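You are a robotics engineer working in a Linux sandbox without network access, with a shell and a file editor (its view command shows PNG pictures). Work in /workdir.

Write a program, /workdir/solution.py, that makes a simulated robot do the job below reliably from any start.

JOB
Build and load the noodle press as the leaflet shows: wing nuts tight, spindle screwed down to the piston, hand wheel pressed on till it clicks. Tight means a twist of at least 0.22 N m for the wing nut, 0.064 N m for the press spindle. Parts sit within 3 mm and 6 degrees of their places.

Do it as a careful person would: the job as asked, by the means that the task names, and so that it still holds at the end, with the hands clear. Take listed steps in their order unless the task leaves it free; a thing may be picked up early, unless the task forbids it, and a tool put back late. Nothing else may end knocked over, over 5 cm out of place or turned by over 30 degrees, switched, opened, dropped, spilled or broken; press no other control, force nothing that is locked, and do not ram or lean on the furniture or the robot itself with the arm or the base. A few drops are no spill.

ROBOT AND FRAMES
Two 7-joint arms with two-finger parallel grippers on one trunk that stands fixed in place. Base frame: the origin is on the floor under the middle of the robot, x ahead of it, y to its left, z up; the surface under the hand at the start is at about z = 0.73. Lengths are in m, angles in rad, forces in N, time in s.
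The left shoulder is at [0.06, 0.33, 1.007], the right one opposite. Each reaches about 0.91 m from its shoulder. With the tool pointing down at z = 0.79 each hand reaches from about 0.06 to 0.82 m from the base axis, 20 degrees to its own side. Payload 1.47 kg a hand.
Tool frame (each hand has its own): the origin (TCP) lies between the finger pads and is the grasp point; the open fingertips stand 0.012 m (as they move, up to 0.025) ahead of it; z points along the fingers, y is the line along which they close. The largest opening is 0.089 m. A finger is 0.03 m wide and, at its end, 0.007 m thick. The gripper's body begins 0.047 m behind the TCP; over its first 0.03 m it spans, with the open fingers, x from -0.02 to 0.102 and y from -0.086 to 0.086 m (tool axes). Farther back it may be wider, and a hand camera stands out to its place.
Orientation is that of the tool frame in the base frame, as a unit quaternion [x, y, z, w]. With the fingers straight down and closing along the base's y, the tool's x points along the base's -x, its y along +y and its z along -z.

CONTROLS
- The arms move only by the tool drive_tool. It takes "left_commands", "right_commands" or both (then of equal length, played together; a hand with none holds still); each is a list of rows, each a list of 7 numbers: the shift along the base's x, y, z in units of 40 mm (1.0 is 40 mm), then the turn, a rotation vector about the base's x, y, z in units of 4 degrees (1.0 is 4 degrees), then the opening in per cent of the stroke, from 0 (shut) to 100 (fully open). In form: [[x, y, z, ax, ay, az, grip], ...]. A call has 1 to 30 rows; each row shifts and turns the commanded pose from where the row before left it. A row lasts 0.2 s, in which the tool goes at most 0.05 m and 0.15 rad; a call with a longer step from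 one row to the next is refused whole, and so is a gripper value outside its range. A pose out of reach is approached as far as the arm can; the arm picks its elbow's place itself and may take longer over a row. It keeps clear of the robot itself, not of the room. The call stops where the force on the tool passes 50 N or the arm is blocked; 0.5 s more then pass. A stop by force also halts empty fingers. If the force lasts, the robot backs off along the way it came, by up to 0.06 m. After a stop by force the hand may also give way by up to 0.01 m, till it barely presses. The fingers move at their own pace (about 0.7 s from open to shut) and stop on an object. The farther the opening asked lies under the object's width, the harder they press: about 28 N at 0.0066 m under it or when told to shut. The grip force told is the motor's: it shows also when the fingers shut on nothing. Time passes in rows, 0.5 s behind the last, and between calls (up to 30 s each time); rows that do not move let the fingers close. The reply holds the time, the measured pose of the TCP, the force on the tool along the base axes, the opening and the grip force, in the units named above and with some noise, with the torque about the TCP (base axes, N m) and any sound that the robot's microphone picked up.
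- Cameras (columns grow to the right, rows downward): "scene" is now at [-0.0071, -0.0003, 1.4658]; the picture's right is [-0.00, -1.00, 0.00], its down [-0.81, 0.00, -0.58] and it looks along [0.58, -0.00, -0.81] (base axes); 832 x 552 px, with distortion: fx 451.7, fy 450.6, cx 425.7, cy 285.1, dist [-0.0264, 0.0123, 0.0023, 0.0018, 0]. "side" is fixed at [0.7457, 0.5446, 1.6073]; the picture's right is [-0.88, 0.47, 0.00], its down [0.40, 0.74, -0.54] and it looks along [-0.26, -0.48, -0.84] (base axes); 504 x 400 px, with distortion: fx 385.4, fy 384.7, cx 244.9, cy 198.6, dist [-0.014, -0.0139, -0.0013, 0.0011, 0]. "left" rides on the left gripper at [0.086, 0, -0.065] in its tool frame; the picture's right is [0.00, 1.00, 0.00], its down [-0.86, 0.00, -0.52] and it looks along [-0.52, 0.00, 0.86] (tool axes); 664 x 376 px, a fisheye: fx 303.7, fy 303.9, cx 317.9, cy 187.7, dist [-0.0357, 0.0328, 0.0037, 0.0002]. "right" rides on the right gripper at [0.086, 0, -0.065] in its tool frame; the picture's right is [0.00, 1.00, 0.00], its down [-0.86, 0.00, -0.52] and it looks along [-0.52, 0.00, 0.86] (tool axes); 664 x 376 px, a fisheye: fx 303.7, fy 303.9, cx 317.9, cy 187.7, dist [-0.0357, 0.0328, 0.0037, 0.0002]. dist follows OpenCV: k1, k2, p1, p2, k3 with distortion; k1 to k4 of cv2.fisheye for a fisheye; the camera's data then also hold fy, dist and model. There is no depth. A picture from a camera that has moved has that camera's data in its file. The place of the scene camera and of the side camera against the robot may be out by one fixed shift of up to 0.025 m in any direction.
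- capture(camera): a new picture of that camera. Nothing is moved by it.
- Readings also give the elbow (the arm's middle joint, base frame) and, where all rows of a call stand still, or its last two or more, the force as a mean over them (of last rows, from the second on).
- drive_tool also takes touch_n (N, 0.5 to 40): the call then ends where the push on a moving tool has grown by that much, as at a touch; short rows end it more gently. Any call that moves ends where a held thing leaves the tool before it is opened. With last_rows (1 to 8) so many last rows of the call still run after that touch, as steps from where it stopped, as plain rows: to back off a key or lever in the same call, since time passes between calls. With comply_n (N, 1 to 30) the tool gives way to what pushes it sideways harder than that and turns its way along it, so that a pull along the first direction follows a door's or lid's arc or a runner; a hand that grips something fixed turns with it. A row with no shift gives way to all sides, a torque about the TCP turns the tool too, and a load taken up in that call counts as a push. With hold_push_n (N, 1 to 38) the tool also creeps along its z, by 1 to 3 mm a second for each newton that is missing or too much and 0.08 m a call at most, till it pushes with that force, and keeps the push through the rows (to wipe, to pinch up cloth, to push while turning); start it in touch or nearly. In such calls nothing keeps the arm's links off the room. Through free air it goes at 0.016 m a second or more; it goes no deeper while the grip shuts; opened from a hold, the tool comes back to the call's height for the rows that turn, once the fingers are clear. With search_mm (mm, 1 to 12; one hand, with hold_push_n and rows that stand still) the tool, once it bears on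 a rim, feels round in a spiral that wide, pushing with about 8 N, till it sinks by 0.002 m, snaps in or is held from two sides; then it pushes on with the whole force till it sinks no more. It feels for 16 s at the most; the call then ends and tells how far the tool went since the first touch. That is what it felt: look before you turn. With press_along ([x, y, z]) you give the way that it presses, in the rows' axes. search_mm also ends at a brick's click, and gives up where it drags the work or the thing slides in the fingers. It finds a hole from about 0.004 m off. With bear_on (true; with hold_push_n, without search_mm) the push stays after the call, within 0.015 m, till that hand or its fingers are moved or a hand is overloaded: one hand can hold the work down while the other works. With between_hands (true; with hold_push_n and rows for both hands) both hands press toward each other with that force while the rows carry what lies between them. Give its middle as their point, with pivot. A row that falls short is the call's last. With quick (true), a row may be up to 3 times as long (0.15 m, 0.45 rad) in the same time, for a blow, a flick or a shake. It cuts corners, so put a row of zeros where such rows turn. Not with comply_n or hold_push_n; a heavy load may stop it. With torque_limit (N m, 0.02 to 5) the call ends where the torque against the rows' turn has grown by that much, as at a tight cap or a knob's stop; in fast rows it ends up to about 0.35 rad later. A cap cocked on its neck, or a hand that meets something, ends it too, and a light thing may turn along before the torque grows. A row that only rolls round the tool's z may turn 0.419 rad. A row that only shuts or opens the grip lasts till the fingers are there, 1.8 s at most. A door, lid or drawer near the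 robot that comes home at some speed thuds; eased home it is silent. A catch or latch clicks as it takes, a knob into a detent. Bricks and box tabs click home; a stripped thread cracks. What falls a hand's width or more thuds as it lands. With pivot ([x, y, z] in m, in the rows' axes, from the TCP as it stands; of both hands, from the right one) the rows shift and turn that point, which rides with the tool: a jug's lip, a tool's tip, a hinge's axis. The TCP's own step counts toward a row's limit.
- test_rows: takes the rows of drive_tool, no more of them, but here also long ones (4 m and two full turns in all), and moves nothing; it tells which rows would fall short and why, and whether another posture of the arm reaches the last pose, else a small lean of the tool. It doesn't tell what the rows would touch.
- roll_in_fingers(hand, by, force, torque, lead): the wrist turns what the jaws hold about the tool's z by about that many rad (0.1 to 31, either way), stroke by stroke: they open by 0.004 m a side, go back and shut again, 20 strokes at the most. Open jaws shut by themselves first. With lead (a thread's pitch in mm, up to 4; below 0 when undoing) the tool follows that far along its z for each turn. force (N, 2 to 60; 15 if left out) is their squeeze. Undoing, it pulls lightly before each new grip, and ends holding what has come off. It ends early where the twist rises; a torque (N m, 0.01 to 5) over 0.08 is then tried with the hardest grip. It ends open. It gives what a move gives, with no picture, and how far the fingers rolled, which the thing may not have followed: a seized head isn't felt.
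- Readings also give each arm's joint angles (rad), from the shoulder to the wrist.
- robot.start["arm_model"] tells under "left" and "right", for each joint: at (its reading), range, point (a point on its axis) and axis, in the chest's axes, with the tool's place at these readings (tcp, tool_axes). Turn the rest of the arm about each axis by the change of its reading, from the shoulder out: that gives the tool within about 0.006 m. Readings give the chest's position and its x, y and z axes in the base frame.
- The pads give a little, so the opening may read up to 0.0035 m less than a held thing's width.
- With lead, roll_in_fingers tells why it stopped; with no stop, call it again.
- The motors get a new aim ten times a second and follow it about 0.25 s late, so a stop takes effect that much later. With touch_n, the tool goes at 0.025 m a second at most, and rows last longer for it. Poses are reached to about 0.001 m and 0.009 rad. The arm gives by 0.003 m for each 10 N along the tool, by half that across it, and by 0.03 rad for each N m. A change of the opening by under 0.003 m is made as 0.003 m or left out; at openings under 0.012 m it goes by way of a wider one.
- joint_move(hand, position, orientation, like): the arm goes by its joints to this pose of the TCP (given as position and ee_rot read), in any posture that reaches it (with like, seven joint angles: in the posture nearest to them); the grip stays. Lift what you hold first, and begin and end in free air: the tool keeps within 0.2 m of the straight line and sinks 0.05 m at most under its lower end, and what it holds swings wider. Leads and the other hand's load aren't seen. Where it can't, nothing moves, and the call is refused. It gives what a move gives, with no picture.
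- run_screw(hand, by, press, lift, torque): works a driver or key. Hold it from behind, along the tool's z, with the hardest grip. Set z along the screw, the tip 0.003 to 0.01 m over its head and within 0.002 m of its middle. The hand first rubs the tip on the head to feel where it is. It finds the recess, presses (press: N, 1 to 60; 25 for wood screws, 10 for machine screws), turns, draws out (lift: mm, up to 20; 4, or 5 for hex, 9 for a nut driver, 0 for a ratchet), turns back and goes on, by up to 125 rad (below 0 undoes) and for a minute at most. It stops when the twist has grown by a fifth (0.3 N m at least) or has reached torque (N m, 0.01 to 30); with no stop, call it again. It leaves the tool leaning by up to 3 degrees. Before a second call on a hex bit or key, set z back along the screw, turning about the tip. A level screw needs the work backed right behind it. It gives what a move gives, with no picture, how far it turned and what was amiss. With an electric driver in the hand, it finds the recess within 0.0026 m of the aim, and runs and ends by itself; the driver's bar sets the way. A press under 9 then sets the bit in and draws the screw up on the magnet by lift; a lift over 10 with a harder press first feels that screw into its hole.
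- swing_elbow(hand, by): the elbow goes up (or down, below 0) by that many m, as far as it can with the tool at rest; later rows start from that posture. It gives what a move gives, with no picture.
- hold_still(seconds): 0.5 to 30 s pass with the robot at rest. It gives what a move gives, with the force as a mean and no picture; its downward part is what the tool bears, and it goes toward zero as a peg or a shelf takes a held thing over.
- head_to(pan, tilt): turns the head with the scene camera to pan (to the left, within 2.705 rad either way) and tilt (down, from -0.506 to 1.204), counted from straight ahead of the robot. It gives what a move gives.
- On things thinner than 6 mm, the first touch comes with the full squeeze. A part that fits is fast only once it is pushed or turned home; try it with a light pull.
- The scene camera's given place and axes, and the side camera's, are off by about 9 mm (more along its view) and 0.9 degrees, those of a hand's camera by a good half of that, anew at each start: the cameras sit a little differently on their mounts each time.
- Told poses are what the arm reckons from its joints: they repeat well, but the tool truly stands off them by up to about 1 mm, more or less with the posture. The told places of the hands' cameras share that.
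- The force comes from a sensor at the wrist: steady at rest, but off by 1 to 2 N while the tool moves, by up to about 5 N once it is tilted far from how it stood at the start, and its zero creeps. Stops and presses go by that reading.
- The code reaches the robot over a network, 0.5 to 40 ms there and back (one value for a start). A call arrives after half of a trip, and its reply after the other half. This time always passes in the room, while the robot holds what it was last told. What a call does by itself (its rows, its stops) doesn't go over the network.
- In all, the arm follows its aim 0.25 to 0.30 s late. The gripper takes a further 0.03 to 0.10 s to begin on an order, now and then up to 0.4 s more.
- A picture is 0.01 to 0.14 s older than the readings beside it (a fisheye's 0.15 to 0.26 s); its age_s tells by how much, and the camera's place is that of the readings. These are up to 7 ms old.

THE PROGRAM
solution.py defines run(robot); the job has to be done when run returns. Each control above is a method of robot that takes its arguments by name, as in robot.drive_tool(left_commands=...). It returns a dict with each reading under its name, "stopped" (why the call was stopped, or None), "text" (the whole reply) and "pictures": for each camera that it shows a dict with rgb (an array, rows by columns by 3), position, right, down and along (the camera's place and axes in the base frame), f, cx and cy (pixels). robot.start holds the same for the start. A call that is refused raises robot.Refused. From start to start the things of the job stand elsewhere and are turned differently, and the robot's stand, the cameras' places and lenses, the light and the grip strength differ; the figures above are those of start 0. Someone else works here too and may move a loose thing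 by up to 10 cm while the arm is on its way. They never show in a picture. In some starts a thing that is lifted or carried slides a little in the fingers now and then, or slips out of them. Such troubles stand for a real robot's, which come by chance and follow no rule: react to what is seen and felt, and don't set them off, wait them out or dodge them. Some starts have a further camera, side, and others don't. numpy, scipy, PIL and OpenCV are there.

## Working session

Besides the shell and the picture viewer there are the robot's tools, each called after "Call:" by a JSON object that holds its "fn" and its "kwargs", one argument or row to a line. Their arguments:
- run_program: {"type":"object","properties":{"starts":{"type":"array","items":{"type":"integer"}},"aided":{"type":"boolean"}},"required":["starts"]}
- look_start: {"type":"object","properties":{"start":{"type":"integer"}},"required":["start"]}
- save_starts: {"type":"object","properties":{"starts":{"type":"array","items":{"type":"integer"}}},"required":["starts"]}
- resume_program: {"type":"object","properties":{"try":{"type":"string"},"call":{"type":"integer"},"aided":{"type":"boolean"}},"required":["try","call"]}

Start 0 reads:
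time: 0.0
left_position: [0.4238, 0.1861, 1.0601]
left_ee_rot: [-0.001, 1.0, 0.0, -0.001]
left_contact_force: [0.0, 0.0, 0.0]
left_torque: [0.0, 0.0, 0.0]
left_width: 0.0889
left_finger_force: 0.1
left_joint angles: [0.675, -0.307, -0.255, 2.075, -0.077, 1.367, -2.691]
left_elbow: [0.037, 0.3659, 1.3019]
right_position: [0.4116, -0.2117, 1.0437]
right_ee_rot: [0.0, 1.0, 0.0, 0.0]
right_contact_force: [0.0, 0.0, 0.0]
right_torque: [0.0, 0.0, 0.0]
right_width: 0.0889
right_finger_force: 0.1
right_joint angles: [1.384, -0.6, -0.817, 2.164, -0.429, 1.428, -2.412]
right_elbow: [0.073, -0.4712, 1.2689]
chest position: [0.0001, -0.0001, 1.007]
chest axes: [[1.0, 0.0004, 0.0], [-0.0004, 1.0, 0.0], [0.0, 0.0, 1.0]]
head pan, tilt: [-0.003, 0.948]
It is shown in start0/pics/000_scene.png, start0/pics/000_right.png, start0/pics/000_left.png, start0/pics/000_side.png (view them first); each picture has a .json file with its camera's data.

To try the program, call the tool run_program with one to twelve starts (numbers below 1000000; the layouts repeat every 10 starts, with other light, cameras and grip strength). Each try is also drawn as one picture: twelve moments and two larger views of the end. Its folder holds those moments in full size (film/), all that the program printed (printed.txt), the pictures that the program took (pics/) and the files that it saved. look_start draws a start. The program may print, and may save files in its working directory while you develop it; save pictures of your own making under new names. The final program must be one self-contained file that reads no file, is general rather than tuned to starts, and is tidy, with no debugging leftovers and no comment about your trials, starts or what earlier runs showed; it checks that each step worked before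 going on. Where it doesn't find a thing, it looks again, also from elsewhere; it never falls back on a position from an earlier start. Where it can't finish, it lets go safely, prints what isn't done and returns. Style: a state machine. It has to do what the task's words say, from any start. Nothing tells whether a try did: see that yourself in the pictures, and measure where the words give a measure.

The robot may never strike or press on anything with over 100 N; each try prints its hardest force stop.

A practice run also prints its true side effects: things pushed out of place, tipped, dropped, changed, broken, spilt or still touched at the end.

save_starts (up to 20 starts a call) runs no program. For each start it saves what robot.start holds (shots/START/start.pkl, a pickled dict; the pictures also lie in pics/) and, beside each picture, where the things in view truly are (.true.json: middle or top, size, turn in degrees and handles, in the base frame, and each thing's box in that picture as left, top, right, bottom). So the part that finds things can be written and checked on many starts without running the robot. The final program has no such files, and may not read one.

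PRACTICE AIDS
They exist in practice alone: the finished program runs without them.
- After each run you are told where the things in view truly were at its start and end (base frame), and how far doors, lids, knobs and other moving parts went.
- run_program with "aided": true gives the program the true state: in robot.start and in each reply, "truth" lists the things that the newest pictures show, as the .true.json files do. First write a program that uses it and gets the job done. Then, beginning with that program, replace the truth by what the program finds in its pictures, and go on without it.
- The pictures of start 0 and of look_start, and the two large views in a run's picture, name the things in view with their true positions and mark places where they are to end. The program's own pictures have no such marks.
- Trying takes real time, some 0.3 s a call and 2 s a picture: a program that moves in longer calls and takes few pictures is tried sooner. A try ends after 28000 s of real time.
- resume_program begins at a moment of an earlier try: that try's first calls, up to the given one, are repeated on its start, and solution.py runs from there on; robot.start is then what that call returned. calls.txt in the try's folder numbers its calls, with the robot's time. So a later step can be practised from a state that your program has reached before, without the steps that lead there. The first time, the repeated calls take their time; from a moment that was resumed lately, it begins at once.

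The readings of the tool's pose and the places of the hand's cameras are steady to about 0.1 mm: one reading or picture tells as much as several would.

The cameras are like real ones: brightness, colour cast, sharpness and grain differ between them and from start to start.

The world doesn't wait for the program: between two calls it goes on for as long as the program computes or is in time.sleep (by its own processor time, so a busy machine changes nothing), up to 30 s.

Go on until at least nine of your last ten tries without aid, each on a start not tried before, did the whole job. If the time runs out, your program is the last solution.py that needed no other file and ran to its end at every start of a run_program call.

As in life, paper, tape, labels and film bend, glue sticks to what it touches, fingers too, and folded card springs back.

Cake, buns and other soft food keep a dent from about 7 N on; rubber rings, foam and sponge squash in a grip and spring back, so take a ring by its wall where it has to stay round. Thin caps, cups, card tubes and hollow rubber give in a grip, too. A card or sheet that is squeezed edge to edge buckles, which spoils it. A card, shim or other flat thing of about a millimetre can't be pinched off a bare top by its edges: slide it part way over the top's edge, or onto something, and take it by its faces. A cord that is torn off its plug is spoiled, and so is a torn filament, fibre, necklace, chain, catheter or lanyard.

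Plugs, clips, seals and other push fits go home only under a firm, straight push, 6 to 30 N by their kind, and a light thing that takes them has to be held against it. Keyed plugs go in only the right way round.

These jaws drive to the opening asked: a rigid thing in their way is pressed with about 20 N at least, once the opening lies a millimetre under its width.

```bash
cd /workdir; ls -laR . | head -50; cat start0/pics/*.json; nproc; free -g; python3 -V
```

```text
.:
total 16
drwxr-xr-x  4 agent agent 4096 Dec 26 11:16 .
drwxr-xr-x 22 root  root  4096 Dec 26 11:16 ..
drwxr-xr-x  2 agent agent 4096 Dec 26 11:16 pics
drwxr-xr-x  3 agent agent 4096 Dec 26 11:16 start0

./pics:
total 8
drwxr-xr-x 2 agent agent 4096 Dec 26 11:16 .
drwxr-xr-x 4 agent agent 4096 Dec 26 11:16 ..

./start0:
total 12
drwxr-xr-x 3 agent agent 4096 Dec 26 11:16 .
drwxr-xr-x 4 agent agent 4096 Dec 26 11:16 ..
drwxr-xr-x 2 agent agent 4096 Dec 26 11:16 pics

./start0/pics:
total 1788
drwxr-xr-x 2 agent agent   4096 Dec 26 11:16 .
drwxr-xr-x 3 agent agent   4096 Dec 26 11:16 ..
-rw-r--r-- 1 agent agent    271 Jan  1  1970 000_left.json
-rw-r--r-- 1 agent agent 398449 Jan  1  1970 000_left.png
-rw-r--r-- 1 agent agent    269 Jan  1  1970 000_right.json
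-rw-r--r-- 1 agent agent 371169 Jan  1  1970 000_right.png
-rw-r--r-- 1 agent agent    273 Jan  1  1970 000_scene.json
-rw-r--r-- 1 agent agent 688818 Jan  1  1970 000_scene.png
-rw-r--r-- 1 agent agent    277 Jan  1  1970 000_side.json
-rw-r--r-- 1 agent agent 336580 Jan  1  1970 000_side.png
{"position": [0.3379, 0.1862, 1.1255], "right": [-0.0033, 1.0, -0.0001], "down": [0.8562, 0.003, 0.5166], "along": [0.5166, 0.0016, -0.8562], "f": 303.7, "cx": 317.9, "cy": 187.7, "fy": 303.9, "dist": [-0.0357, 0.0328, 0.0037, 0.0002], "model": "fisheye", "age_s": 0.173}{"position": [0.3248, -0.2115, 1.1079], "right": [-0.0, 1.0, -0.0004], "down": [0.855, 0.0001, 0.5186], "along": [0.5186, -0.0003, -0.855], "f": 303.7, "cx": 317.9, "cy": 187.7, "fy": 303.9, "dist": [-0.0357, 0.0328, 0.0037, 0.0002], "model": "fisheye", "age_s": 0.213}{"position": [-0.0071, -0.0003, 1.4658], "right": [-0.003, -1.0, 0.0], "down": [-0.8118, 0.0025, -0.584], "along": [0.584, -0.0018, -0.8118], "f": 451.7, "cx": 425.7, "cy": 285.1, "fy": 450.6, "dist": [-0.0264, 0.0123, 0.0023, 0.0018, 0], "model": "radial", "age_s": 0.033}{"position": [0.7457, 0.5446, 1.6073], "right": [-0.8818, 0.4716, 0.0], "down": [0.3966, 0.7414, -0.5414], "along": [-0.2553, -0.4774, -0.8408], "f": 385.4, "cx": 244.9, "cy": 198.6, "fy": 384.7, "dist": [-0.014, -0.0139, -0.0013, 0.0011, 0], "model": "radial", "age_s": 0.109}2
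               total        used        free      shared  buff/cache   available
Mem:               3           0           3           0           0           3
Swap:              0           0           0
Python 3.13.15
```

View /workdir/start0/pics/000_scene.png

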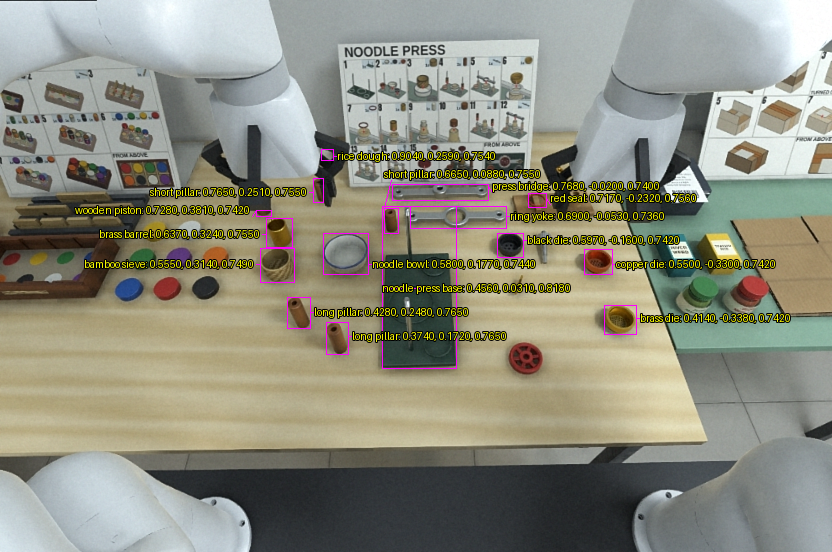

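View /workdir/start0/pics/000_right.png

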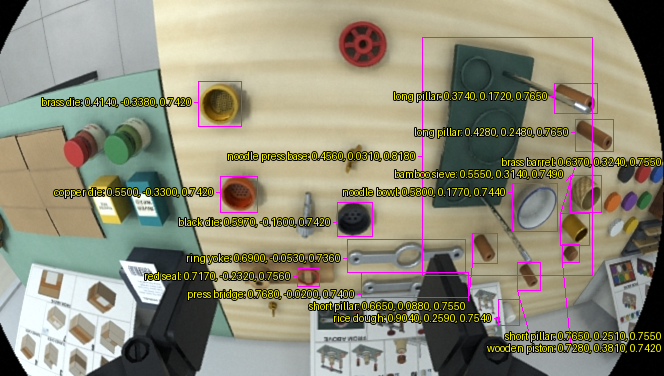

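View /workdir/start0/pics/000_left.png

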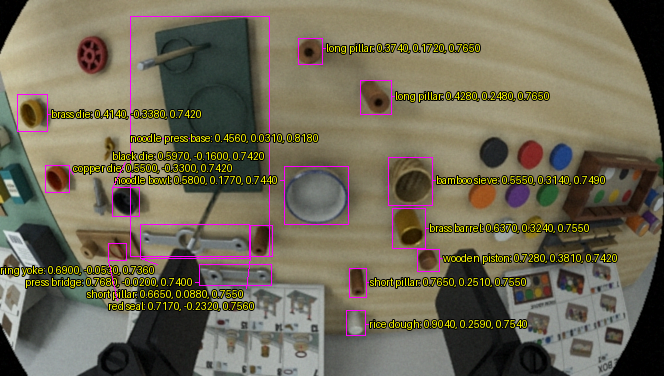

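View /workdir/start0/pics/000_side.png

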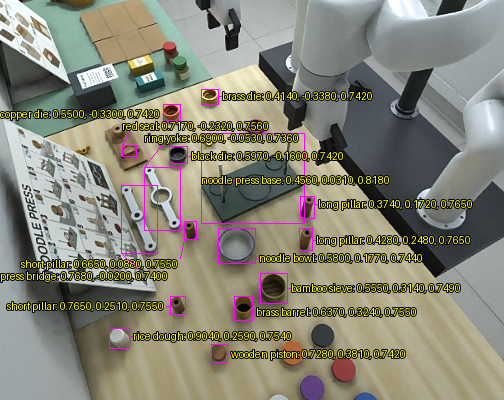

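Call:
{"fn": "save_starts", "kwargs": {
  "starts": [0,1,2,3,4,5,6,7,8,9,10,11,12,13,14,15,16,17,18,19]
}}

```text
shots/0: start.pkl, pics/000_scene.true.json, pics/000_right.true.json, pics/000_left.true.json, pics/000_side.true.json
shots/1: start.pkl, pics/000_scene.true.json, pics/000_right.true.json, pics/000_left.true.json, pics/000_side.true.json
shots/2: start.pkl, pics/000_scene.true.json, pics/000_right.true.json, pics/000_left.true.json, pics/000_side.true.json
shots/3: start.pkl, pics/000_scene.true.json, pics/000_right.true.json, pics/000_left.true.json, pics/000_side.true.json
shots/4: start.pkl, pics/000_scene.true.json, pics/000_right.true.json, pics/000_left.true.json, pics/000_side.true.json
shots/5: start.pkl, pics/000_scene.true.json, pics/000_right.true.json, pics/000_left.true.json, pics/000_side.true.json
shots/6: start.pkl, pics/000_scene.true.json, pics/000_right.true.json, pics/000_left.true.json, pics/000_side.true.json
shots/7: start.pkl, pics/000_scene.true.json, pics/000_right.true.json, pics/000_left.true.json, pics/000_side.true.json
shots/8: start.pkl, pics/000_scene.true.json, pics/000_right.true.json, pics/000_left.true.json, pics/000_side.true.json
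shots/9: start.pkl, pics/000_scene.true.json, pics/000_right.true.json, pics/000_left.true.json, pics/000_side.true.json
shots/10: start.pkl, pics/000_scene.true.json, pics/000_right.true.json, pics/000_left.true.json, pics/000_side.true.json
shots/11: start.pkl, pics/000_scene.true.json, pics/000_right.true.json, pics/000_left.true.json, pics/000_side.true.json
shots/12: start.pkl, pics/000_scene.true.json, pics/000_right.true.json, pics/000_left.true.json, pics/000_side.true.json
shots/13: start.pkl, pics/000_scene.true.json, pics/000_right.true.json, pics/000_left.true.json, pics/000_side.true.json
shots/14: start.pkl, pics/000_scene.true.json, pics/000_right.true.json, pics/000_left.true.json, pics/000_side.true.json
shots/15: start.pkl, pics/000_scene.true.json, pics/000_right.true.json, pics/000_left.true.json, pics/000_side.true.json
shots/16: start.pkl, pics/000_scene.true.json, pics/000_right.true.json, pics/000_left.true.json, pics/000_side.true.json
shots/17: start.pkl, pics/000_scene.true.json, pics/000_right.true.json, pics/000_left.true.json, pics/000_side.true.json
shots/18: start.pkl, pics/000_scene.true.json, pics/000_right.true.json, pics/000_left.true.json, pics/000_side.true.json
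shots/19: start.pkl, pics/000_scene.true.json, pics/000_right.true.json, pics/000_left.true.json, pics/000_side.true.json
```

```bash
cd /workdir; ls shots/0 shots/0/pics; cat shots/0/pics/000_scene.true.json; echo; python3 -c "
import pickle
s=pickle.load(open('shots/0/start.pkl','rb'))
for k,v in s.items():
    if k=='pictures':
        for c,p in v.items(): print(c,{a:(b if a!='rgb' else b.shape) for a,b in p.items()})
    else: print(k,repr(v))
"; pip list 2>/dev/null
```

```text
shots/0:
pics
start.pkl

shots/0/pics:
000_left.json
000_left.png
000_left.true.json
000_right.json
000_right.png
000_right.true.json
000_scene.json
000_scene.png
000_scene.true.json
000_side.json
000_side.png
000_side.true.json
{"time_s": 0.0, "things": [{"name": "noodle press base", "centre": [0.456, 0.031, 0.818], "size": [0.25, 0.13, 0.176], "yaw": 1.0, "tilt": 0, "foot_top_z": [0.73, 0.906], "box": [382, 206, 456, 368]}, {"name": "noodle bowl", "centre": [0.58, 0.177, 0.744], "size": [0.09, 0.088, 0.029], "yaw": -83.0, "tilt": 0, "foot_top_z": [0.73, 0.759], "box": [323, 233, 368, 274]}, {"name": "bamboo sieve", "centre": [0.555, 0.314, 0.749], "size": [0.059, 0.059, 0.038], "yaw": -61.0, "tilt": 0, "foot_top_z": [0.73, 0.768], "box": [260, 248, 294, 282]}, {"name": "short pillar", "centre": [0.665, 0.088, 0.755], "size": [0.025, 0.024, 0.05], "yaw": -99.0, "tilt": 0, "foot_top_z": [0.73, 0.78], "box": [384, 208, 398, 233]}, {"name": "long pillar", "centre": [0.428, 0.248, 0.765], "size": [0.025, 0.024, 0.07], "yaw": -55.0, "tilt": 0, "foot_top_z": [0.73, 0.8], "box": [287, 297, 310, 328]}, {"name": "short pillar", "centre": [0.765, 0.251, 0.755], "size": [0.025, 0.024, 0.05], "yaw": 142.0, "tilt": 0, "foot_top_z": [0.73, 0.78], "box": [313, 178, 323, 202]}, {"name": "long pillar", "centre":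 [0.374, 0.172, 0.765], "size": [0.025, 0.024, 0.07], "yaw": 70.0, "tilt": 0, "foot_top_z": [0.73, 0.8], "box": [326, 322, 348, 354]}, {"name": "ring yoke", "centre": [0.69, -0.053, 0.736], "size": [0.22, 0.059, 0.012], "yaw": -90.0, "tilt": 0, "foot_top_z": [0.73, 0.742], "box": [410, 206, 506, 228]}, {"name": "press bridge", "centre": [0.768, -0.02, 0.74], "size": [0.22, 0.032, 0.02], "yaw": -90.0, "tilt": 0, "foot_top_z": [0.73, 0.75], "box": [392, 184, 488, 200]}, {"name": "brass die", "centre": [0.414, -0.338, 0.742], "size": [0.052, 0.052, 0.024], "yaw": 101.0, "tilt": 0, "foot_top_z": [0.73, 0.754], "box": [604, 305, 636, 334]}, {"name": "copper die", "centre": [0.55, -0.33, 0.742], "size": [0.052, 0.052, 0.024], "yaw": 149.0, "tilt": 0, "foot_top_z": [0.73, 0.754], "box": [584, 249, 612, 274]}, {"name": "black die", "centre": [0.597, -0.16, 0.742], "size": [0.052, 0.052, 0.024], "yaw": 90.0, "tilt": 0, "foot_top_z": [0.73, 0.754], "box": [497, 233, 523, 257]}, {"name": "red seal", "centre": [0.717, -0.232, 0.756], "size": [0.04, 0.04, 0.004], "yaw": -87.0, "tilt": 0, "foot_top_z": [0.754, 0.758], "box": [528, 193, 546, 207]}, {"name": "brass barrel", "centre": [0.637, 0.324, 0.755], "size": [0.04, 0.04, 0.05], "yaw": 178.0, "tilt": 0, "foot_top_z": [0.73, 0.78], "box": [266, 218, 292, 247]}, {"name": "rice dough", "centre": [0.904, 0.259, 0.754], "size": [0.032, 0.032, 0.048], "yaw": -66.0, "tilt": 0, "foot_top_z": [0.73, 0.778], "box": [321, 149, 333, 160]}, {"name": "wooden piston", "centre": [0.728, 0.381, 0.742], "size": [0.033, 0.033, 0.024], "yaw": 96.0, "tilt": 0, "foot_top_z": [0.73, 0.754], "box": [256, 210, 271, 216]}]}
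stopped None
text 'time: 0.0\nleft_position: [0.4238, 0.1861, 1.0601]\nleft_ee_rot: [-0.001, 1.0, 0.0, -0.001]\nleft_contact_force: [0.0, 0.0, 0.0]\nleft_torque: [0.0, 0.0, 0.0]\nleft_width: 0.0889\nleft_finger_force: 0.1\nleft_joint angles: [0.675, -0.307, -0.255, 2.075, -0.077, 1.367, -2.691]\nleft_elbow: [0.037, 0.3659, 1.3019]\nright_position: [0.4116, -0.2117, 1.0437]\nright_ee_rot: [0.0, 1.0, 0.0, 0.0]\nright_contact_force: [0.0, 0.0, 0.0]\nright_torque: [0.0, 0.0, 0.0]\nright_width: 0.0889\nright_finger_force: 0.1\nright_joint angles: [1.384, -0.6, -0.817, 2.164, -0.429, 1.428, -2.412]\nright_elbow: [0.073, -0.4712, 1.2689]\nchest position: [0.0001, -0.0001, 1.007]\nchest axes: [[1.0, 0.0004, 0.0], [-0.0004, 1.0, 0.0], [0.0, 0.0, 1.0]]\nhead pan, tilt: [-0.003, 0.948]'
time 0.0
left_position [0.4238, 0.1861, 1.0601]
left_ee_rot [-0.001, 1.0, 0.0, -0.001]
left_contact_force [0.0, 0.0, 0.0]
left_torque [0.0, 0.0, 0.0]
left_width 0.0889
left_finger_force 0.1
left_joint angles [0.675, -0.307, -0.255, 2.075, -0.077, 1.367, -2.691]
left_elbow [0.037, 0.3659, 1.3019]
right_position [0.4116, -0.2117, 1.0437]
right_ee_rot [0.0, 1.0, 0.0, 0.0]
right_contact_force [0.0, 0.0, 0.0]
right_torque [0.0, 0.0, 0.0]
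right_width 0.0889
right_finger_force 0.1
right_joint angles [1.384, -0.6, -0.817, 2.164, -0.429, 1.428, -2.412]
right_elbow [0.073, -0.4712, 1.2689]
chest position [0.0001, -0.0001, 1.007]
chest axes [[1.0, 0.0004, 0.0], [-0.0004, 1.0, 0.0], [0.0, 0.0, 1.0]]
head pan, tilt [-0.003, 0.948]
scene {'position': array([-7.1000e-03, -3.0000e-04,  1.4658e+00]), 'right': array([-0.003, -1.   ,  0.   ]), 'down': array([-0.8118,  0.0025, -0.584 ]), 'along': array([ 0.584 , -0.0018, -0.8118]), 'f': 451.7, 'cx': 425.7, 'cy': 285.1, 'fy': 450.6, 'dist': array([-0.0264,  0.0123,  0.0023,  0.0018,  0.    ]), 'model': 'radial', 'age_s': 0.033, 'rgb': (552, 832, 3)}
right {'position': array([ 0.3248, -0.2115,  1.1079]), 'right': array([-0.e+00,  1.e+00, -4.e-04]), 'down': array([8.550e-01, 1.000e-04, 5.186e-01]), 'along': array([ 5.186e-01, -3.000e-04, -8.550e-01]), 'f': 303.7, 'cx': 317.9, 'cy': 187.7, 'fy': 303.9, 'dist': array([-0.0357,  0.0328,  0.0037,  0.0002]), 'model': 'fisheye', 'age_s': 0.213, 'rgb': (376, 664, 3)}
left {'position': array([0.3379, 0.1862, 1.1255]), 'right': array([-3.3e-03,  1.0e+00, -1.0e-04]), 'down': array([0.8562, 0.003 , 0.5166]), 'along': array([ 0.5166,  0.0016, -0.8562]), 'f': 303.7, 'cx': 317.9, 'cy': 187.7, 'fy': 303.9, 'dist': array([-0.0357,  0.0328,  0.0037,  0.0002]), 'model': 'fisheye', 'age_s': 0.173, 'rgb': (376, 664, 3)}
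side {'position': array([0.7457, 0.5446, 1.6073]), 'right': array([-0.8818,  0.4716,  0.    ]), 'down': array([ 0.3966,  0.7414, -0.5414]), 'along': array([-0.2553, -0.4774, -0.8408]), 'f': 385.4, 'cx': 244.9, 'cy': 198.6, 'fy': 384.7, 'dist': array([-0.014 , -0.0139, -0.0013,  0.0011,  0.    ]), 'model': 'radial', 'age_s': 0.109, 'rgb': (400, 504, 3)}
arm_model {'left': {'at': [0.67614, -0.30753, -0.25534, 2.07555, -0.07749, 1.36694, -2.6913], 'range': [[-3.05433, 3.05433], [-2.02458, 2.05949], [-3.05433, 3.05433], [-0.05236, 3.15905], [-3.05433, 3.05433], [-1.65806, 3.10669], [-3.05433, 3.05433]], 'point': [[0.06, 0.33, 0.0], [0.06, 0.33, 0.0], [-0.0092, 0.3855, 0.2793], [0.0369, 0.3655, 0.2946], [0.3559, 0.2188, 0.3002], [0.3559, 0.2188, 0.3002], [0.4242, 0.1859, 0.203]], 'axis': [[0.0, 0.0, -1.0], [0.6258, 0.78, 0.0], [0.236, -0.1894, -0.9531], [0.4178, 0.9053, -0.0764], [-0.8821, 0.4243, 0.2047], [0.4334, 0.9012, -0.0007], [0.0023, -0.0004, 1.0]], 'slides': [False, False, False, False, False, False, False], 'tcp': [0.4238, 0.186, 0.0532], 'tool_axes': [[-1.0, -0.002, 0.0023], [-0.002, 1.0, 0.0004], [-0.0023, 0.0004, -1.0]]}, 'right': {'at': [1.38474, -0.60004, -0.81751, 2.16438, -0.42953, 1.42855, -2.41274], 'range': [[-3.05433, 3.05433], [-2.02458, 2.05949], [-3.05433, 3.05433], [-0.05236, 3.15905], [-3.05433, 3.05433], [-1.65806, 3.10669], [-3.05433, 3.05433]], 'point': [[0.06, -0.33, 0.0], [0.06, -0.33, 0.0], [0.0294, -0.4926, 0.2418], [0.0725, -0.4705, 0.2621], [0.3546, -0.2625, 0.2834], [0.3546, -0.2625, 0.2834], [0.4114, -0.2119, 0.1865]], 'axis': [[0.0, 0.0, 1.0], [-0.9827, 0.185, 0.0], [-0.1045, -0.5549, 0.8254], [-0.5609, 0.7182, 0.4118], [0.7392, 0.6584, -0.1414], [-0.6652, 0.7467, -0.0004], [0.0006, -0.0001, -1.0]], 'slides': [False, False, False, False,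 False, False, False], 'tcp': [0.4115, -0.2119, 0.0367], 'tool_axes': [[-1.0, 0.0012, -0.0006], [0.0012, 1.0, -0.0001], [0.0006, -0.0001, -1.0]]}}
```

View /workdir/shots/0/pics/000_scene.png

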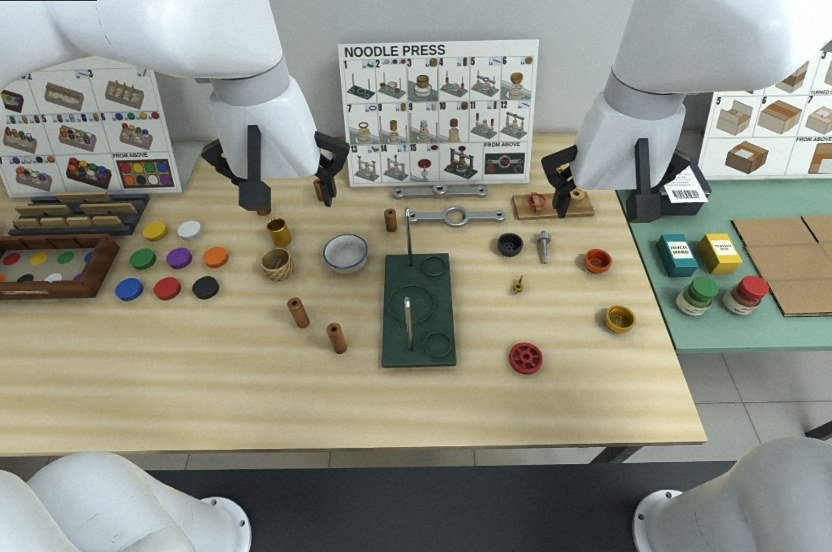

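```bash
cd /workdir; mkdir -p tmp; python3 -c "
from PIL import Image
for k in range(3):
    W=Image.new('RGB',(1664,1104))
    for j in range(4):
        i=k*4+j+1
        W.paste(Image.open(f'shots/{i}/pics/000_scene.png'),((j%2)*832,(j//2)*552))
    W.save(f'tmp/m{k}.png')
"
```

```text
(no output)
```

View /workdir/tmp/m0.png

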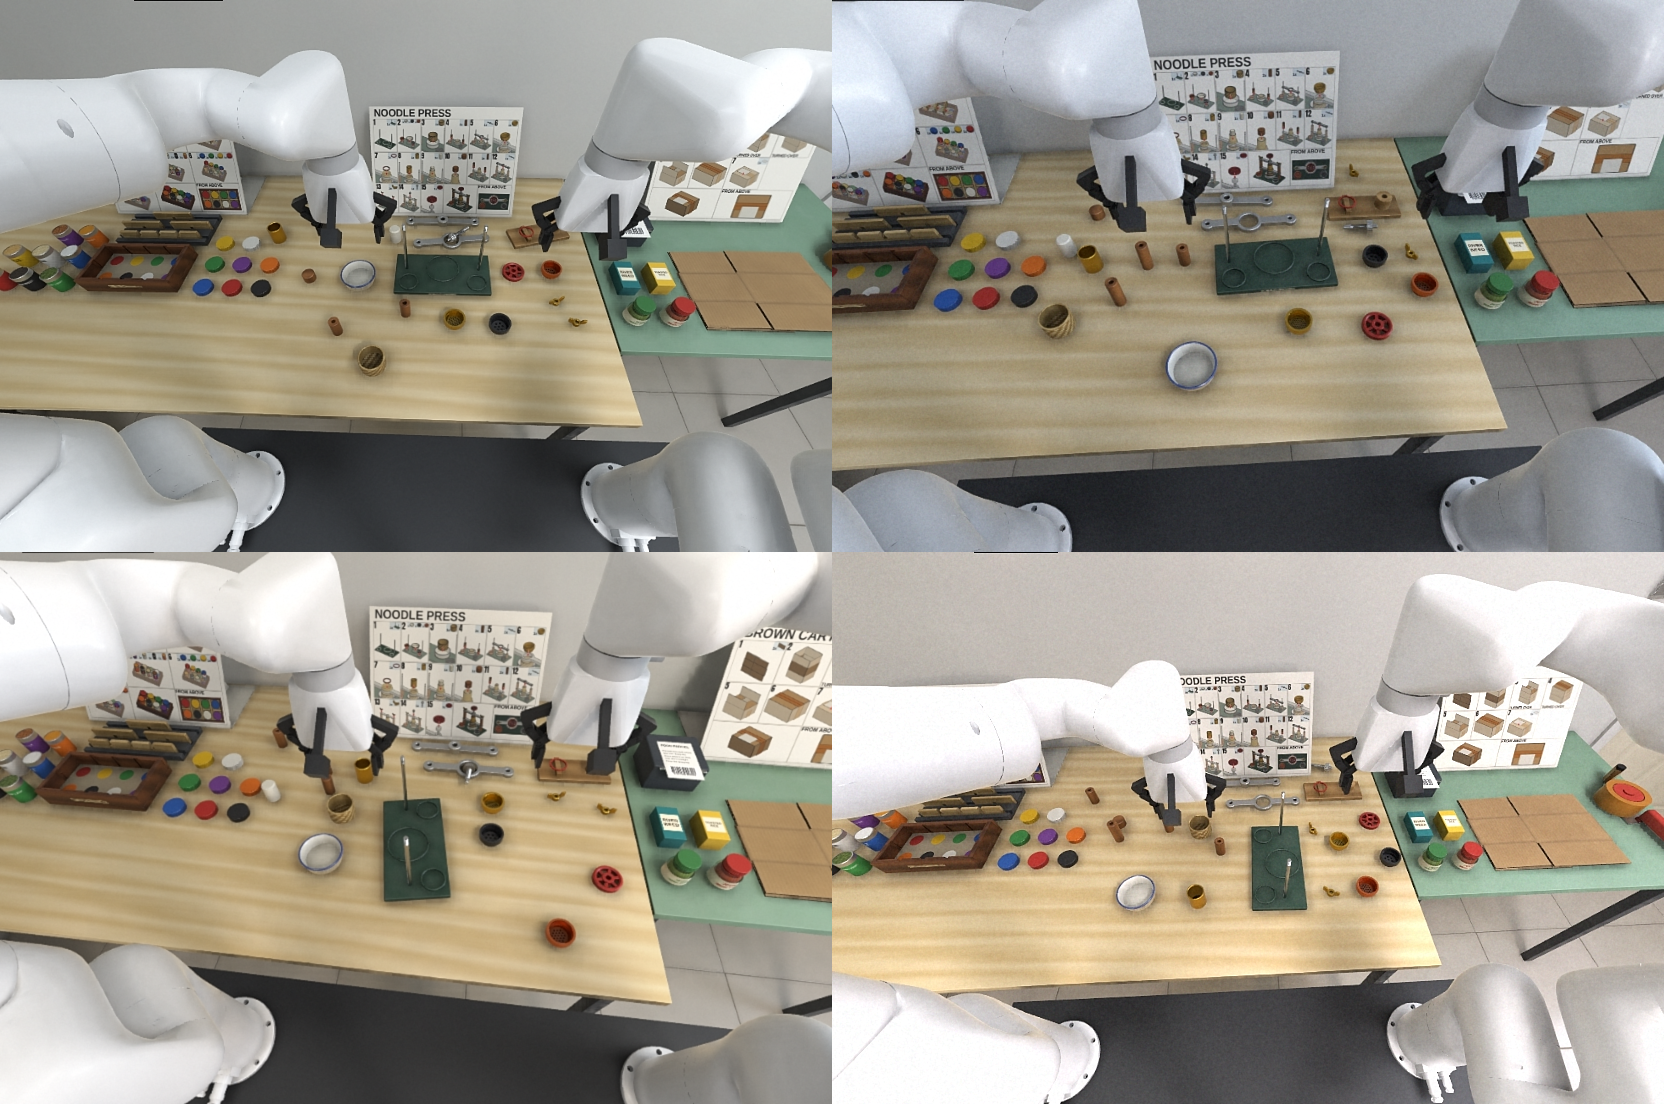

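View /workdir/tmp/m1.png

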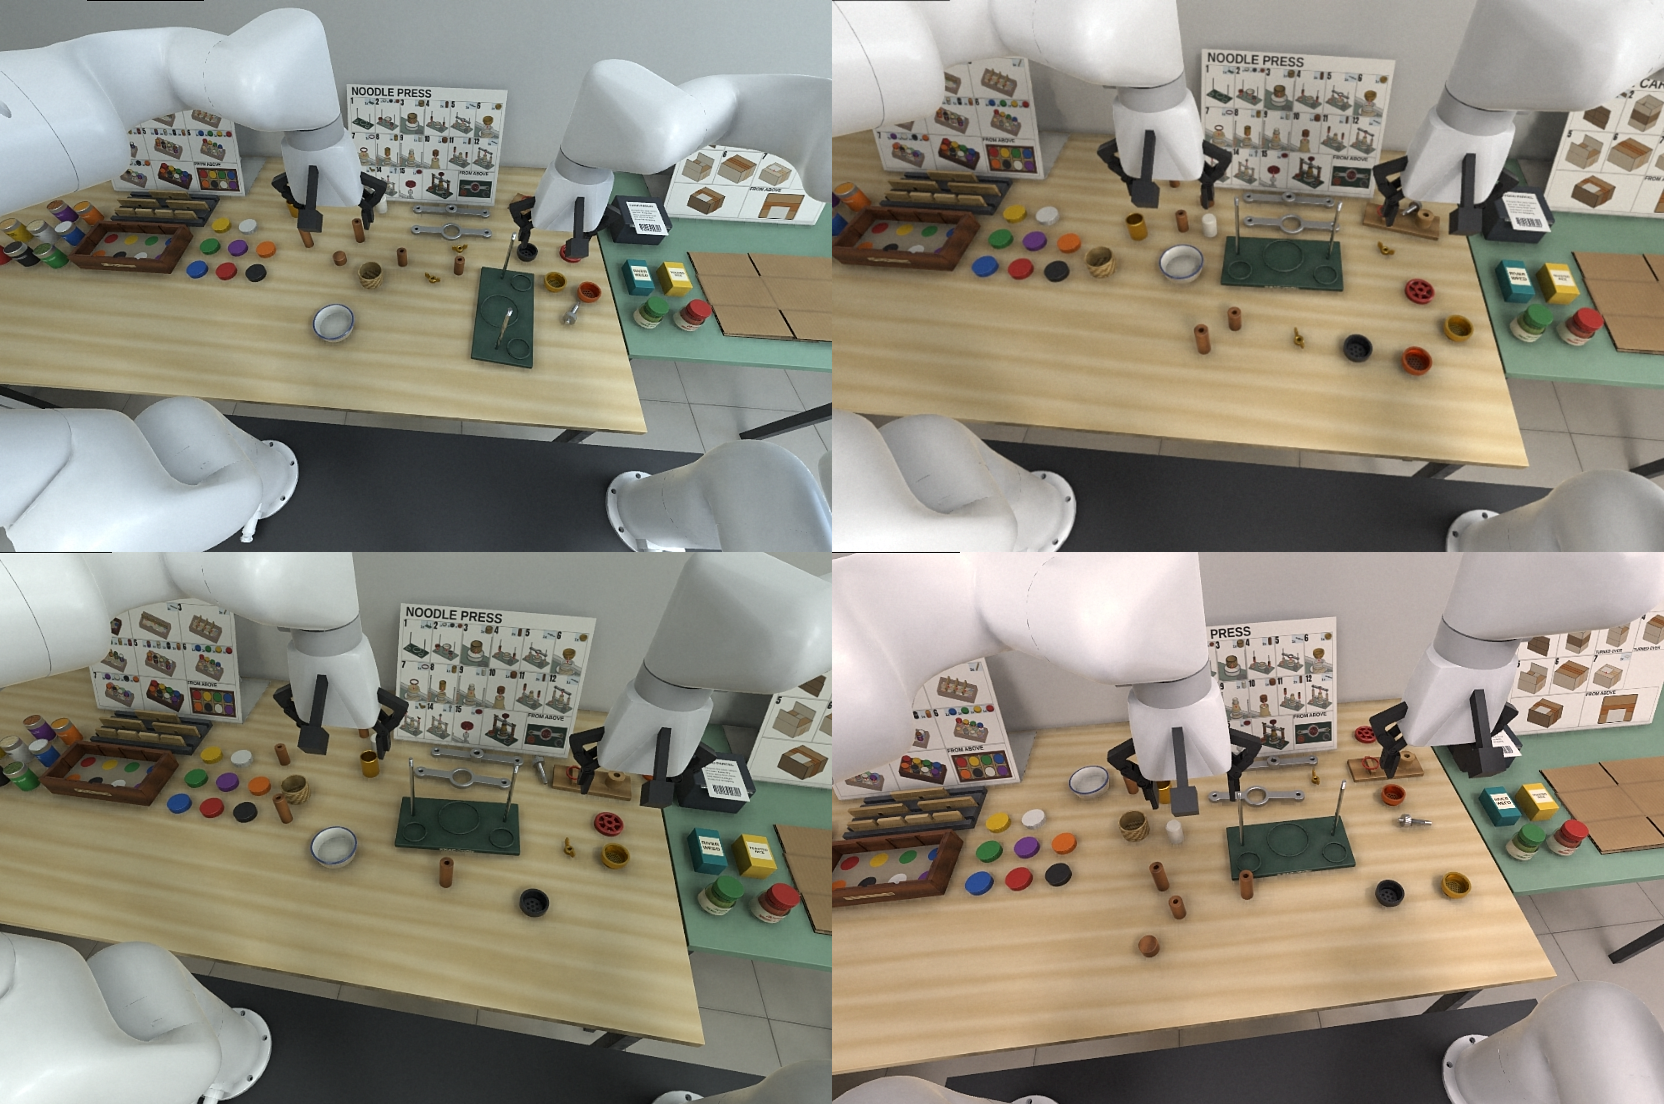

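```bash
cd /workdir; cat > solution.py <<'EOF'
import numpy as np, pickle
from scipy.spatial.transform import Rotation as Rot
DOWN=Rot.from_quat([0,1,0,0])
class B:
    def __init__(s,robot):
        s.r=robot; s.last=robot.start
    def pose(s,h):
        return np.array(s.last[h+'_position']),Rot.from_quat(s.last[h+'_ee_rot'])
    def go(s,h,p,R,grip=100,v=0.04,w=0.12,**kw):
        p0,R0=s.pose(h)
        d=np.array(p)-p0; rv=(R*R0.inv()).as_rotvec()
        n=int(max(1,np.ceil(np.linalg.norm(d)/v),np.ceil(np.linalg.norm(rv)/w)))
        row=list(d/n/0.04)+list(np.degrees(rv)/n/4)+[grip]
        s.last=s.r.drive_tool(**{h+'_commands':[row]*n},**kw)
        print(h,np.round(p,3),'->',s.last[h+'_position'],s.last['stopped'],s.last['time'])
def run(robot):
    b=B(robot)
    R=Rot.from_euler('y',-40,degrees=True)*DOWN
    b.go('left',[0.45,0.3,1.06],DOWN)
    print(b.last['text']); print(b.last.keys(), b.last['pictures'].keys())
    b.go('right',[0.65,-0.03,1.0],R)
    r=robot.capture(camera='right'); print(r['text']); print(r.keys())
    for z,x in ((1.03,0.80),(0.95,0.78),(0.87,0.76)):
        for y in (0.1,-0.02,-0.14):
            b.go('right',[x,y,z],R)
            robot.capture(camera='right')
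EOF
```

```text
(no output)
```

Call:
{"fn": "run_program", "kwargs": {
  "starts": [0],
  "aided": true
}}

```text
start 0: the program ran to its end; ended at 23 s after 21 calls; force stops 0; side effects: none; picture: runs/002_start0/film.png
truly, at the start (base frame, m): noodle press base middle [0.456, 0.031, 0.818], turned 1.0 degrees; noodle bowl middle [0.58, 0.177, 0.744], turned -83.0 degrees; bamboo sieve middle [0.555, 0.314, 0.749], turned -61.0 degrees; short pillar middle [0.665, 0.088, 0.755], turned -99.0 degrees; long pillar middle [0.428, 0.248, 0.765], turned -55.0 degrees; short pillar middle [0.765, 0.251, 0.755], turned 142.0 degrees; long pillar middle [0.374, 0.172, 0.765], turned 70.0 degrees; ring yoke middle [0.69, -0.053, 0.736], turned -90.0 degrees; press bridge middle [0.768, -0.02, 0.74], turned -90.0 degrees; brass die middle [0.414, -0.338, 0.742], turned 101.0 degrees; copper die middle [0.55, -0.33, 0.742], turned 149.0 degrees; black die middle [0.597, -0.16, 0.742], turned 90.0 degrees; red seal middle [0.717, -0.232, 0.756], turned -87.0 degrees; brass barrel middle [0.637, 0.324, 0.755], turned 178.0 degrees; rice dough middle [0.904, 0.259, 0.754], turned -66.0 degrees; wooden piston middle [0.728, 0.381, 0.742], turned 96.0 degrees
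truly, at the end (base frame, m): noodle press base middle [0.456, 0.031, 0.818], turned 1.0 degrees; noodle bowl middle [0.58, 0.177, 0.744], turned -83.0 degrees; bamboo sieve middle [0.555, 0.314, 0.749], turned -61.0 degrees; short pillar middle [0.665, 0.088, 0.755], turned -99.0 degrees; long pillar middle [0.428, 0.248, 0.765], turned -55.0 degrees; short pillar middle [0.765, 0.251, 0.755], turned 142.0 degrees; long pillar middle [0.374, 0.172, 0.765], turned 70.0 degrees; ring yoke middle [0.69, -0.053, 0.736], turned -90.0 degrees; press bridge middle [0.768, -0.02, 0.74], turned -90.0 degrees; brass die middle [0.414, -0.338, 0.742], turned 101.0 degrees; copper die middle [0.55, -0.33, 0.742], turned 149.0 degrees; black die middle [0.597, -0.16, 0.742], turned 90.0 degrees; red seal middle [0.717, -0.232, 0.756], turned -87.0 degrees; brass barrel middle [0.637, 0.324, 0.755], turned 178.0 degrees; rice dough middle [0.904, 0.259, 0.754], turned -66.0 degrees; wooden piston middle [0.728, 0.381, 0.742], turned 96.0 degrees
left [0.45 0.3  1.06] -> [0.4501, 0.3001, 1.0601] None 1.2
time: 1.2
left_position: [0.4501, 0.3001, 1.0601]
left_ee_rot: [-0.001, 1.0, -0.002, -0.002]
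left_contact_force: [-0.2, -0.1, 0.0]
left_torque: [0.01, -0.04, 0.0]
left_width: 0.0889
left_finger_force: 0.0
left_joint angles: [0.576, -0.33, -0.424, 2.073, -0.133, 1.374, -2.941]
left_elbow: [0.03, 0.3751, 1.3001]
right_position: [0.4115, -0.2117, 1.0436]
right_ee_rot: [0.0, 1.0, 0.0, 0.0]
right_contact_force: [-0.1, -0.1, 0.1]
right_torque: [0.02, -0.02, 0.0]
right_width: 0.0889
right_finger_force: 0.0
right_joint angles: [1.386, -0.599, -0.819, 2.164, -0.429, 1.428, -2.414]
right_elbow: [0.073, -0.47, 1.269]
left joints allow a turn about the tool's z of: [0.175, -6.283]
chest position: [0.0001, -0.0002, 1.007]
chest axes: [[1.0, 0.0, 0.0], [0.0, 1.0, 0.0001], [0.0, -0.0001, 1.0]]
head pan, tilt: [-0.003, 0.948]
dict_keys(['stopped', 'text', 'time', 'left_position', 'left_ee_rot', 'left_contact_force', 'left_torque', 'left_width', 'left_finger_force', 'left_joint angles', 'left_elbow', 'right_position', 'right_ee_rot', 'right_contact_force', 'right_torque', 'right_width', 'right_finger_force', 'right_joint angles', 'right_elbow', "left joints allow a turn about the tool's z of", 'chest position', 'chest axes', 'head pan, tilt', 'truth', 'pictures']) dict_keys([])
right [ 0.65 -0.03  1.  ] -> [0.6499, -0.0314, 1.0005] None 4.1
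taken
dict_keys(['stopped', 'text', 'taken', 'truth', 'pictures'])
right [0.8  0.1  1.03] -> [0.7765, 0.0797, 1.0251] None 6.9
right [ 0.8  -0.02  1.03] -> [0.7997, -0.0182, 1.0287] None 9.0
right [ 0.8  -0.14  1.03] -> [0.8, -0.1412, 1.031] None 10.5
right [0.78 0.1  0.95] -> [0.779, 0.101, 0.9485] None 12.7
right [ 0.78 -0.02  0.95] -> [0.7806, -0.0204, 0.9508] None 14.3
right [ 0.78 -0.14  0.95] -> [0.7799, -0.1393, 0.9498] None 16.2
right [0.76 0.1  0.87] -> [0.7603, 0.0985, 0.8701] None 19.2
right [ 0.76 -0.02  0.87] -> [0.7602, -0.0183, 0.8701] None 21.2
right [ 0.76 -0.14  0.87] -> [0.7602, -0.1419, 0.8695] None 22.7
```

```bash
cd /workdir; ls -R runs/002_start0; cat runs/002_start0/calls.txt | head -30
```

```text
runs/002_start0:
calls.txt
film
film.png
pics
printed.txt
solution.py

runs/002_start0/film:
00_0s.png
01_0s.png
02_7s.png
03_7s.png
04_7s.png
05_13s.png
06_13s.png
07_19s.png
08_19s.png
09_19s.png
10_23s.png
11_23s.png

runs/002_start0/pics:
000_left.json
000_left.png
000_right.json
000_right.png
000_scene.json
000_scene.png
000_side.json
000_side.png
003_right.json
003_right.png
006_right.json
006_right.png
008_right.json
008_right.png
010_right.json
010_right.png
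013_right.json
013_right.png
015_right.json
015_right.png
017_right.json
017_right.png
020_right.json
020_right.png
022_right.json
022_right.png
024_right.json
024_right.png
1 1.2 s drive_tool
2 4.1 s drive_tool
3 4.2 s capture
4 6.9 s drive_tool
5 6.9 s capture
6 9.0 s drive_tool
7 9.0 s capture
8 10.5 s drive_tool
9 10.5 s capture
10 12.7 s drive_tool
11 12.7 s capture
12 14.3 s drive_tool
13 14.3 s capture
14 16.2 s drive_tool
15 16.2 s capture
16 19.2 s drive_tool
17 19.2 s capture
18 21.2 s drive_tool
19 21.2 s capture
20 22.7 s drive_tool
21 22.7 s capture
```

```bash
cd /workdir; cat > mont.py <<'EOF'
import sys
from PIL import Image, ImageDraw
out=sys.argv[1]; cols=int(sys.argv[2]); sc=float(sys.argv[3]); fs=sys.argv[4:]
ims=[Image.open(f).convert('RGB') for f in fs]
ims=[i.resize((int(i.width*sc),int(i.height*sc)),Image.LANCZOS) for i in ims]
w=max(i.width for i in ims);h=max(i.height for i in ims)
W=Image.new('RGB',(w*cols,h*((len(ims)+cols-1)//cols)))
for k,i in enumerate(ims):
    ImageDraw.Draw(i).text((3,3),fs[k].split('/')[-1],fill=(255,0,255))
    W.paste(i,((k%cols)*w,(k//cols)*h))
W.save(out)
EOF
cd runs/002_start0/pics; python3 /workdir/mont.py /workdir/tmp/a.png 3 1 006_right.png 008_right.png 010_right.png 013_right.png 015_right.png 017_right.png 020_right.png 022_right.png 024_right.png
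```

```text
(no output)
```

View /workdir/tmp/a.png

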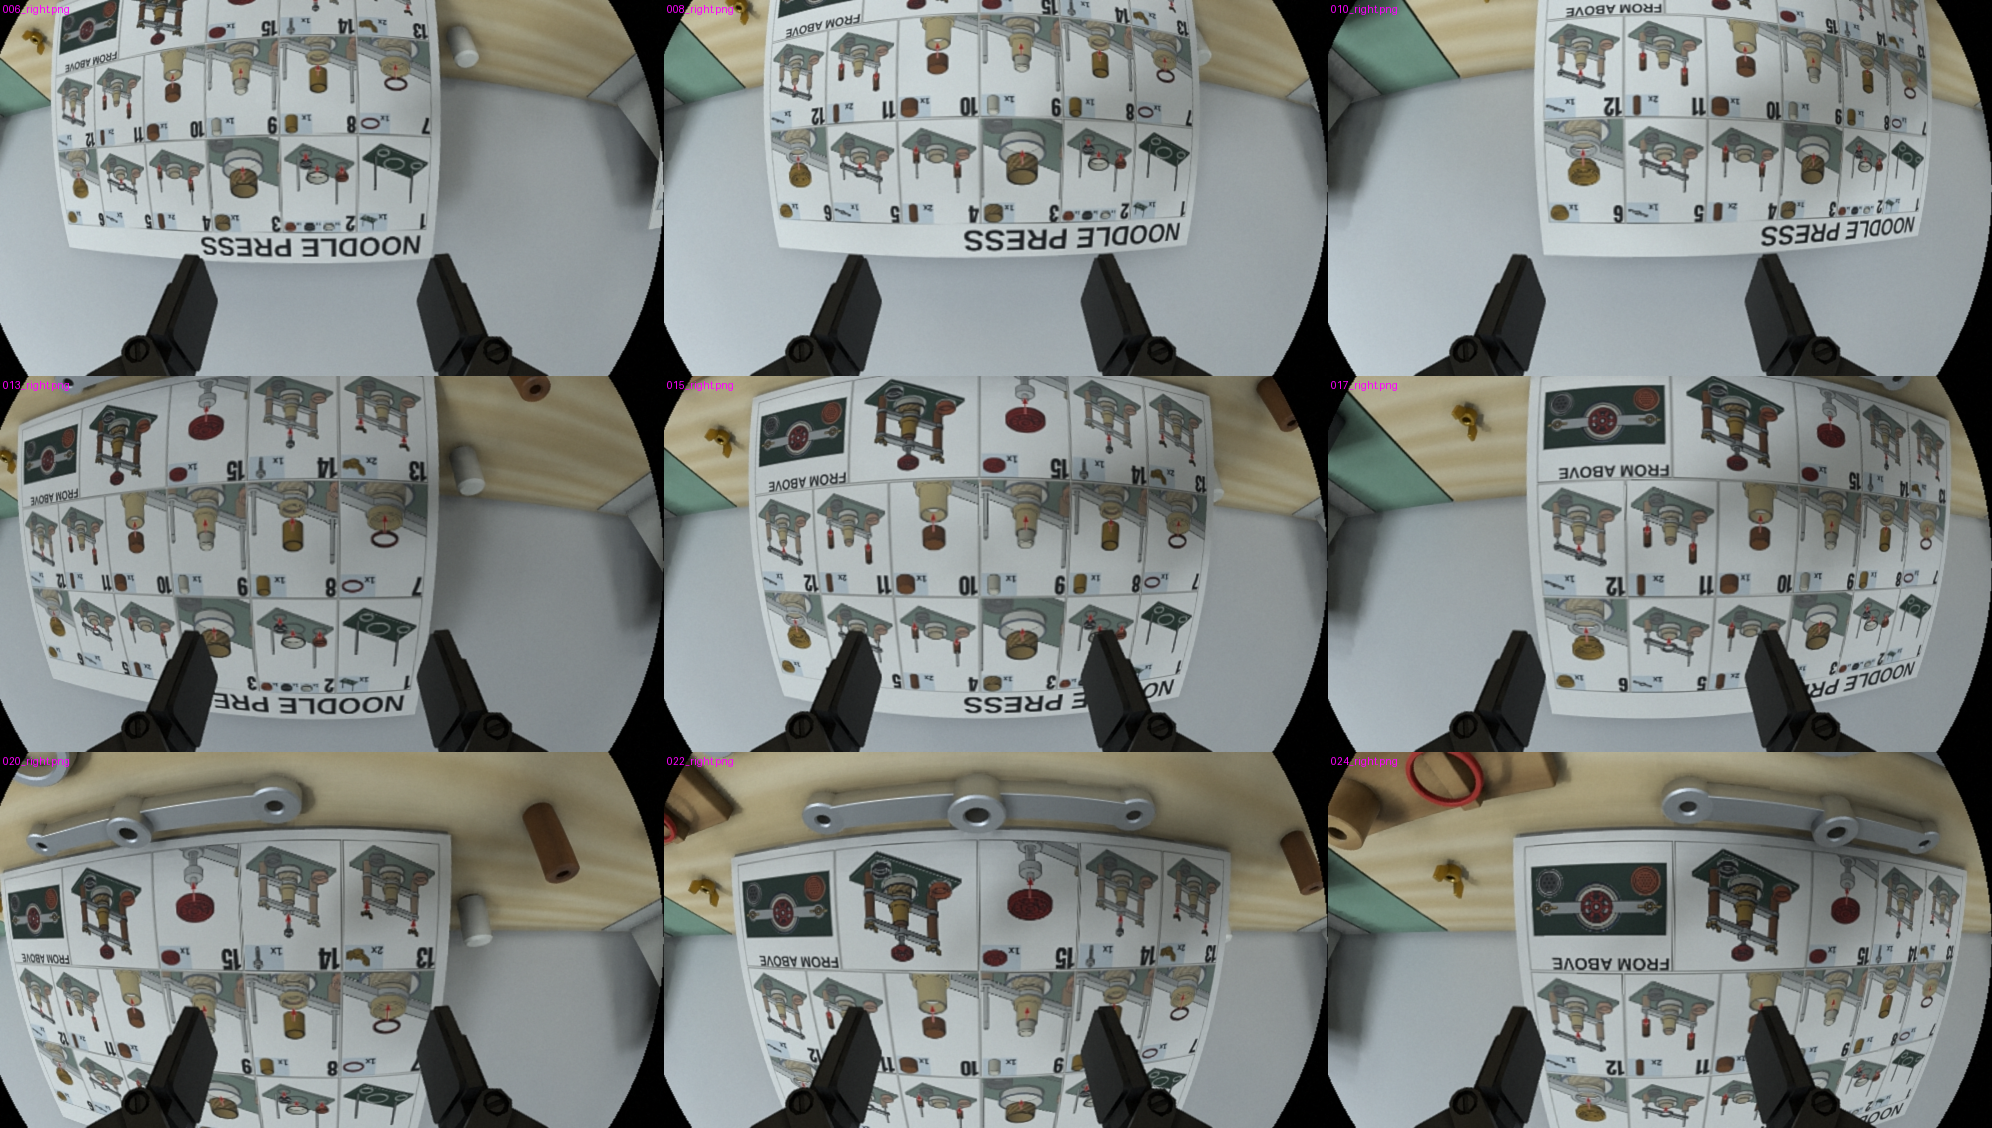

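```bash
cd /workdir/runs/002_start0/pics; python3 -c "
from PIL import Image
def c(f,box,s):
    i=Image.open(f).crop(box).rotate(180); return i.resize((int(i.width*s),int(i.height*s)),Image.BICUBIC)
a=c('006_right.png',(140,35,445,235),3.2); b=c('010_right.png',(205,15,470,235),3.2)
W=Image.new('RGB',(a.width+b.width,max(a.height,b.height))); W.paste(a,(0,0));W.paste(b,(a.width,0)); W.save('/workdir/tmp/a.png')
a=c('020_right.png',(145,80,450,310),3.2); b=c('024_right.png',(190,80,480,310),3.2)
W=Image.new('RGB',(a.width+b.width,max(a.height,b.height))); W.paste(a,(0,0));W.paste(b,(a.width,0)); W.save('/workdir/tmp/b.png')
"
```

```text
(no output)
```

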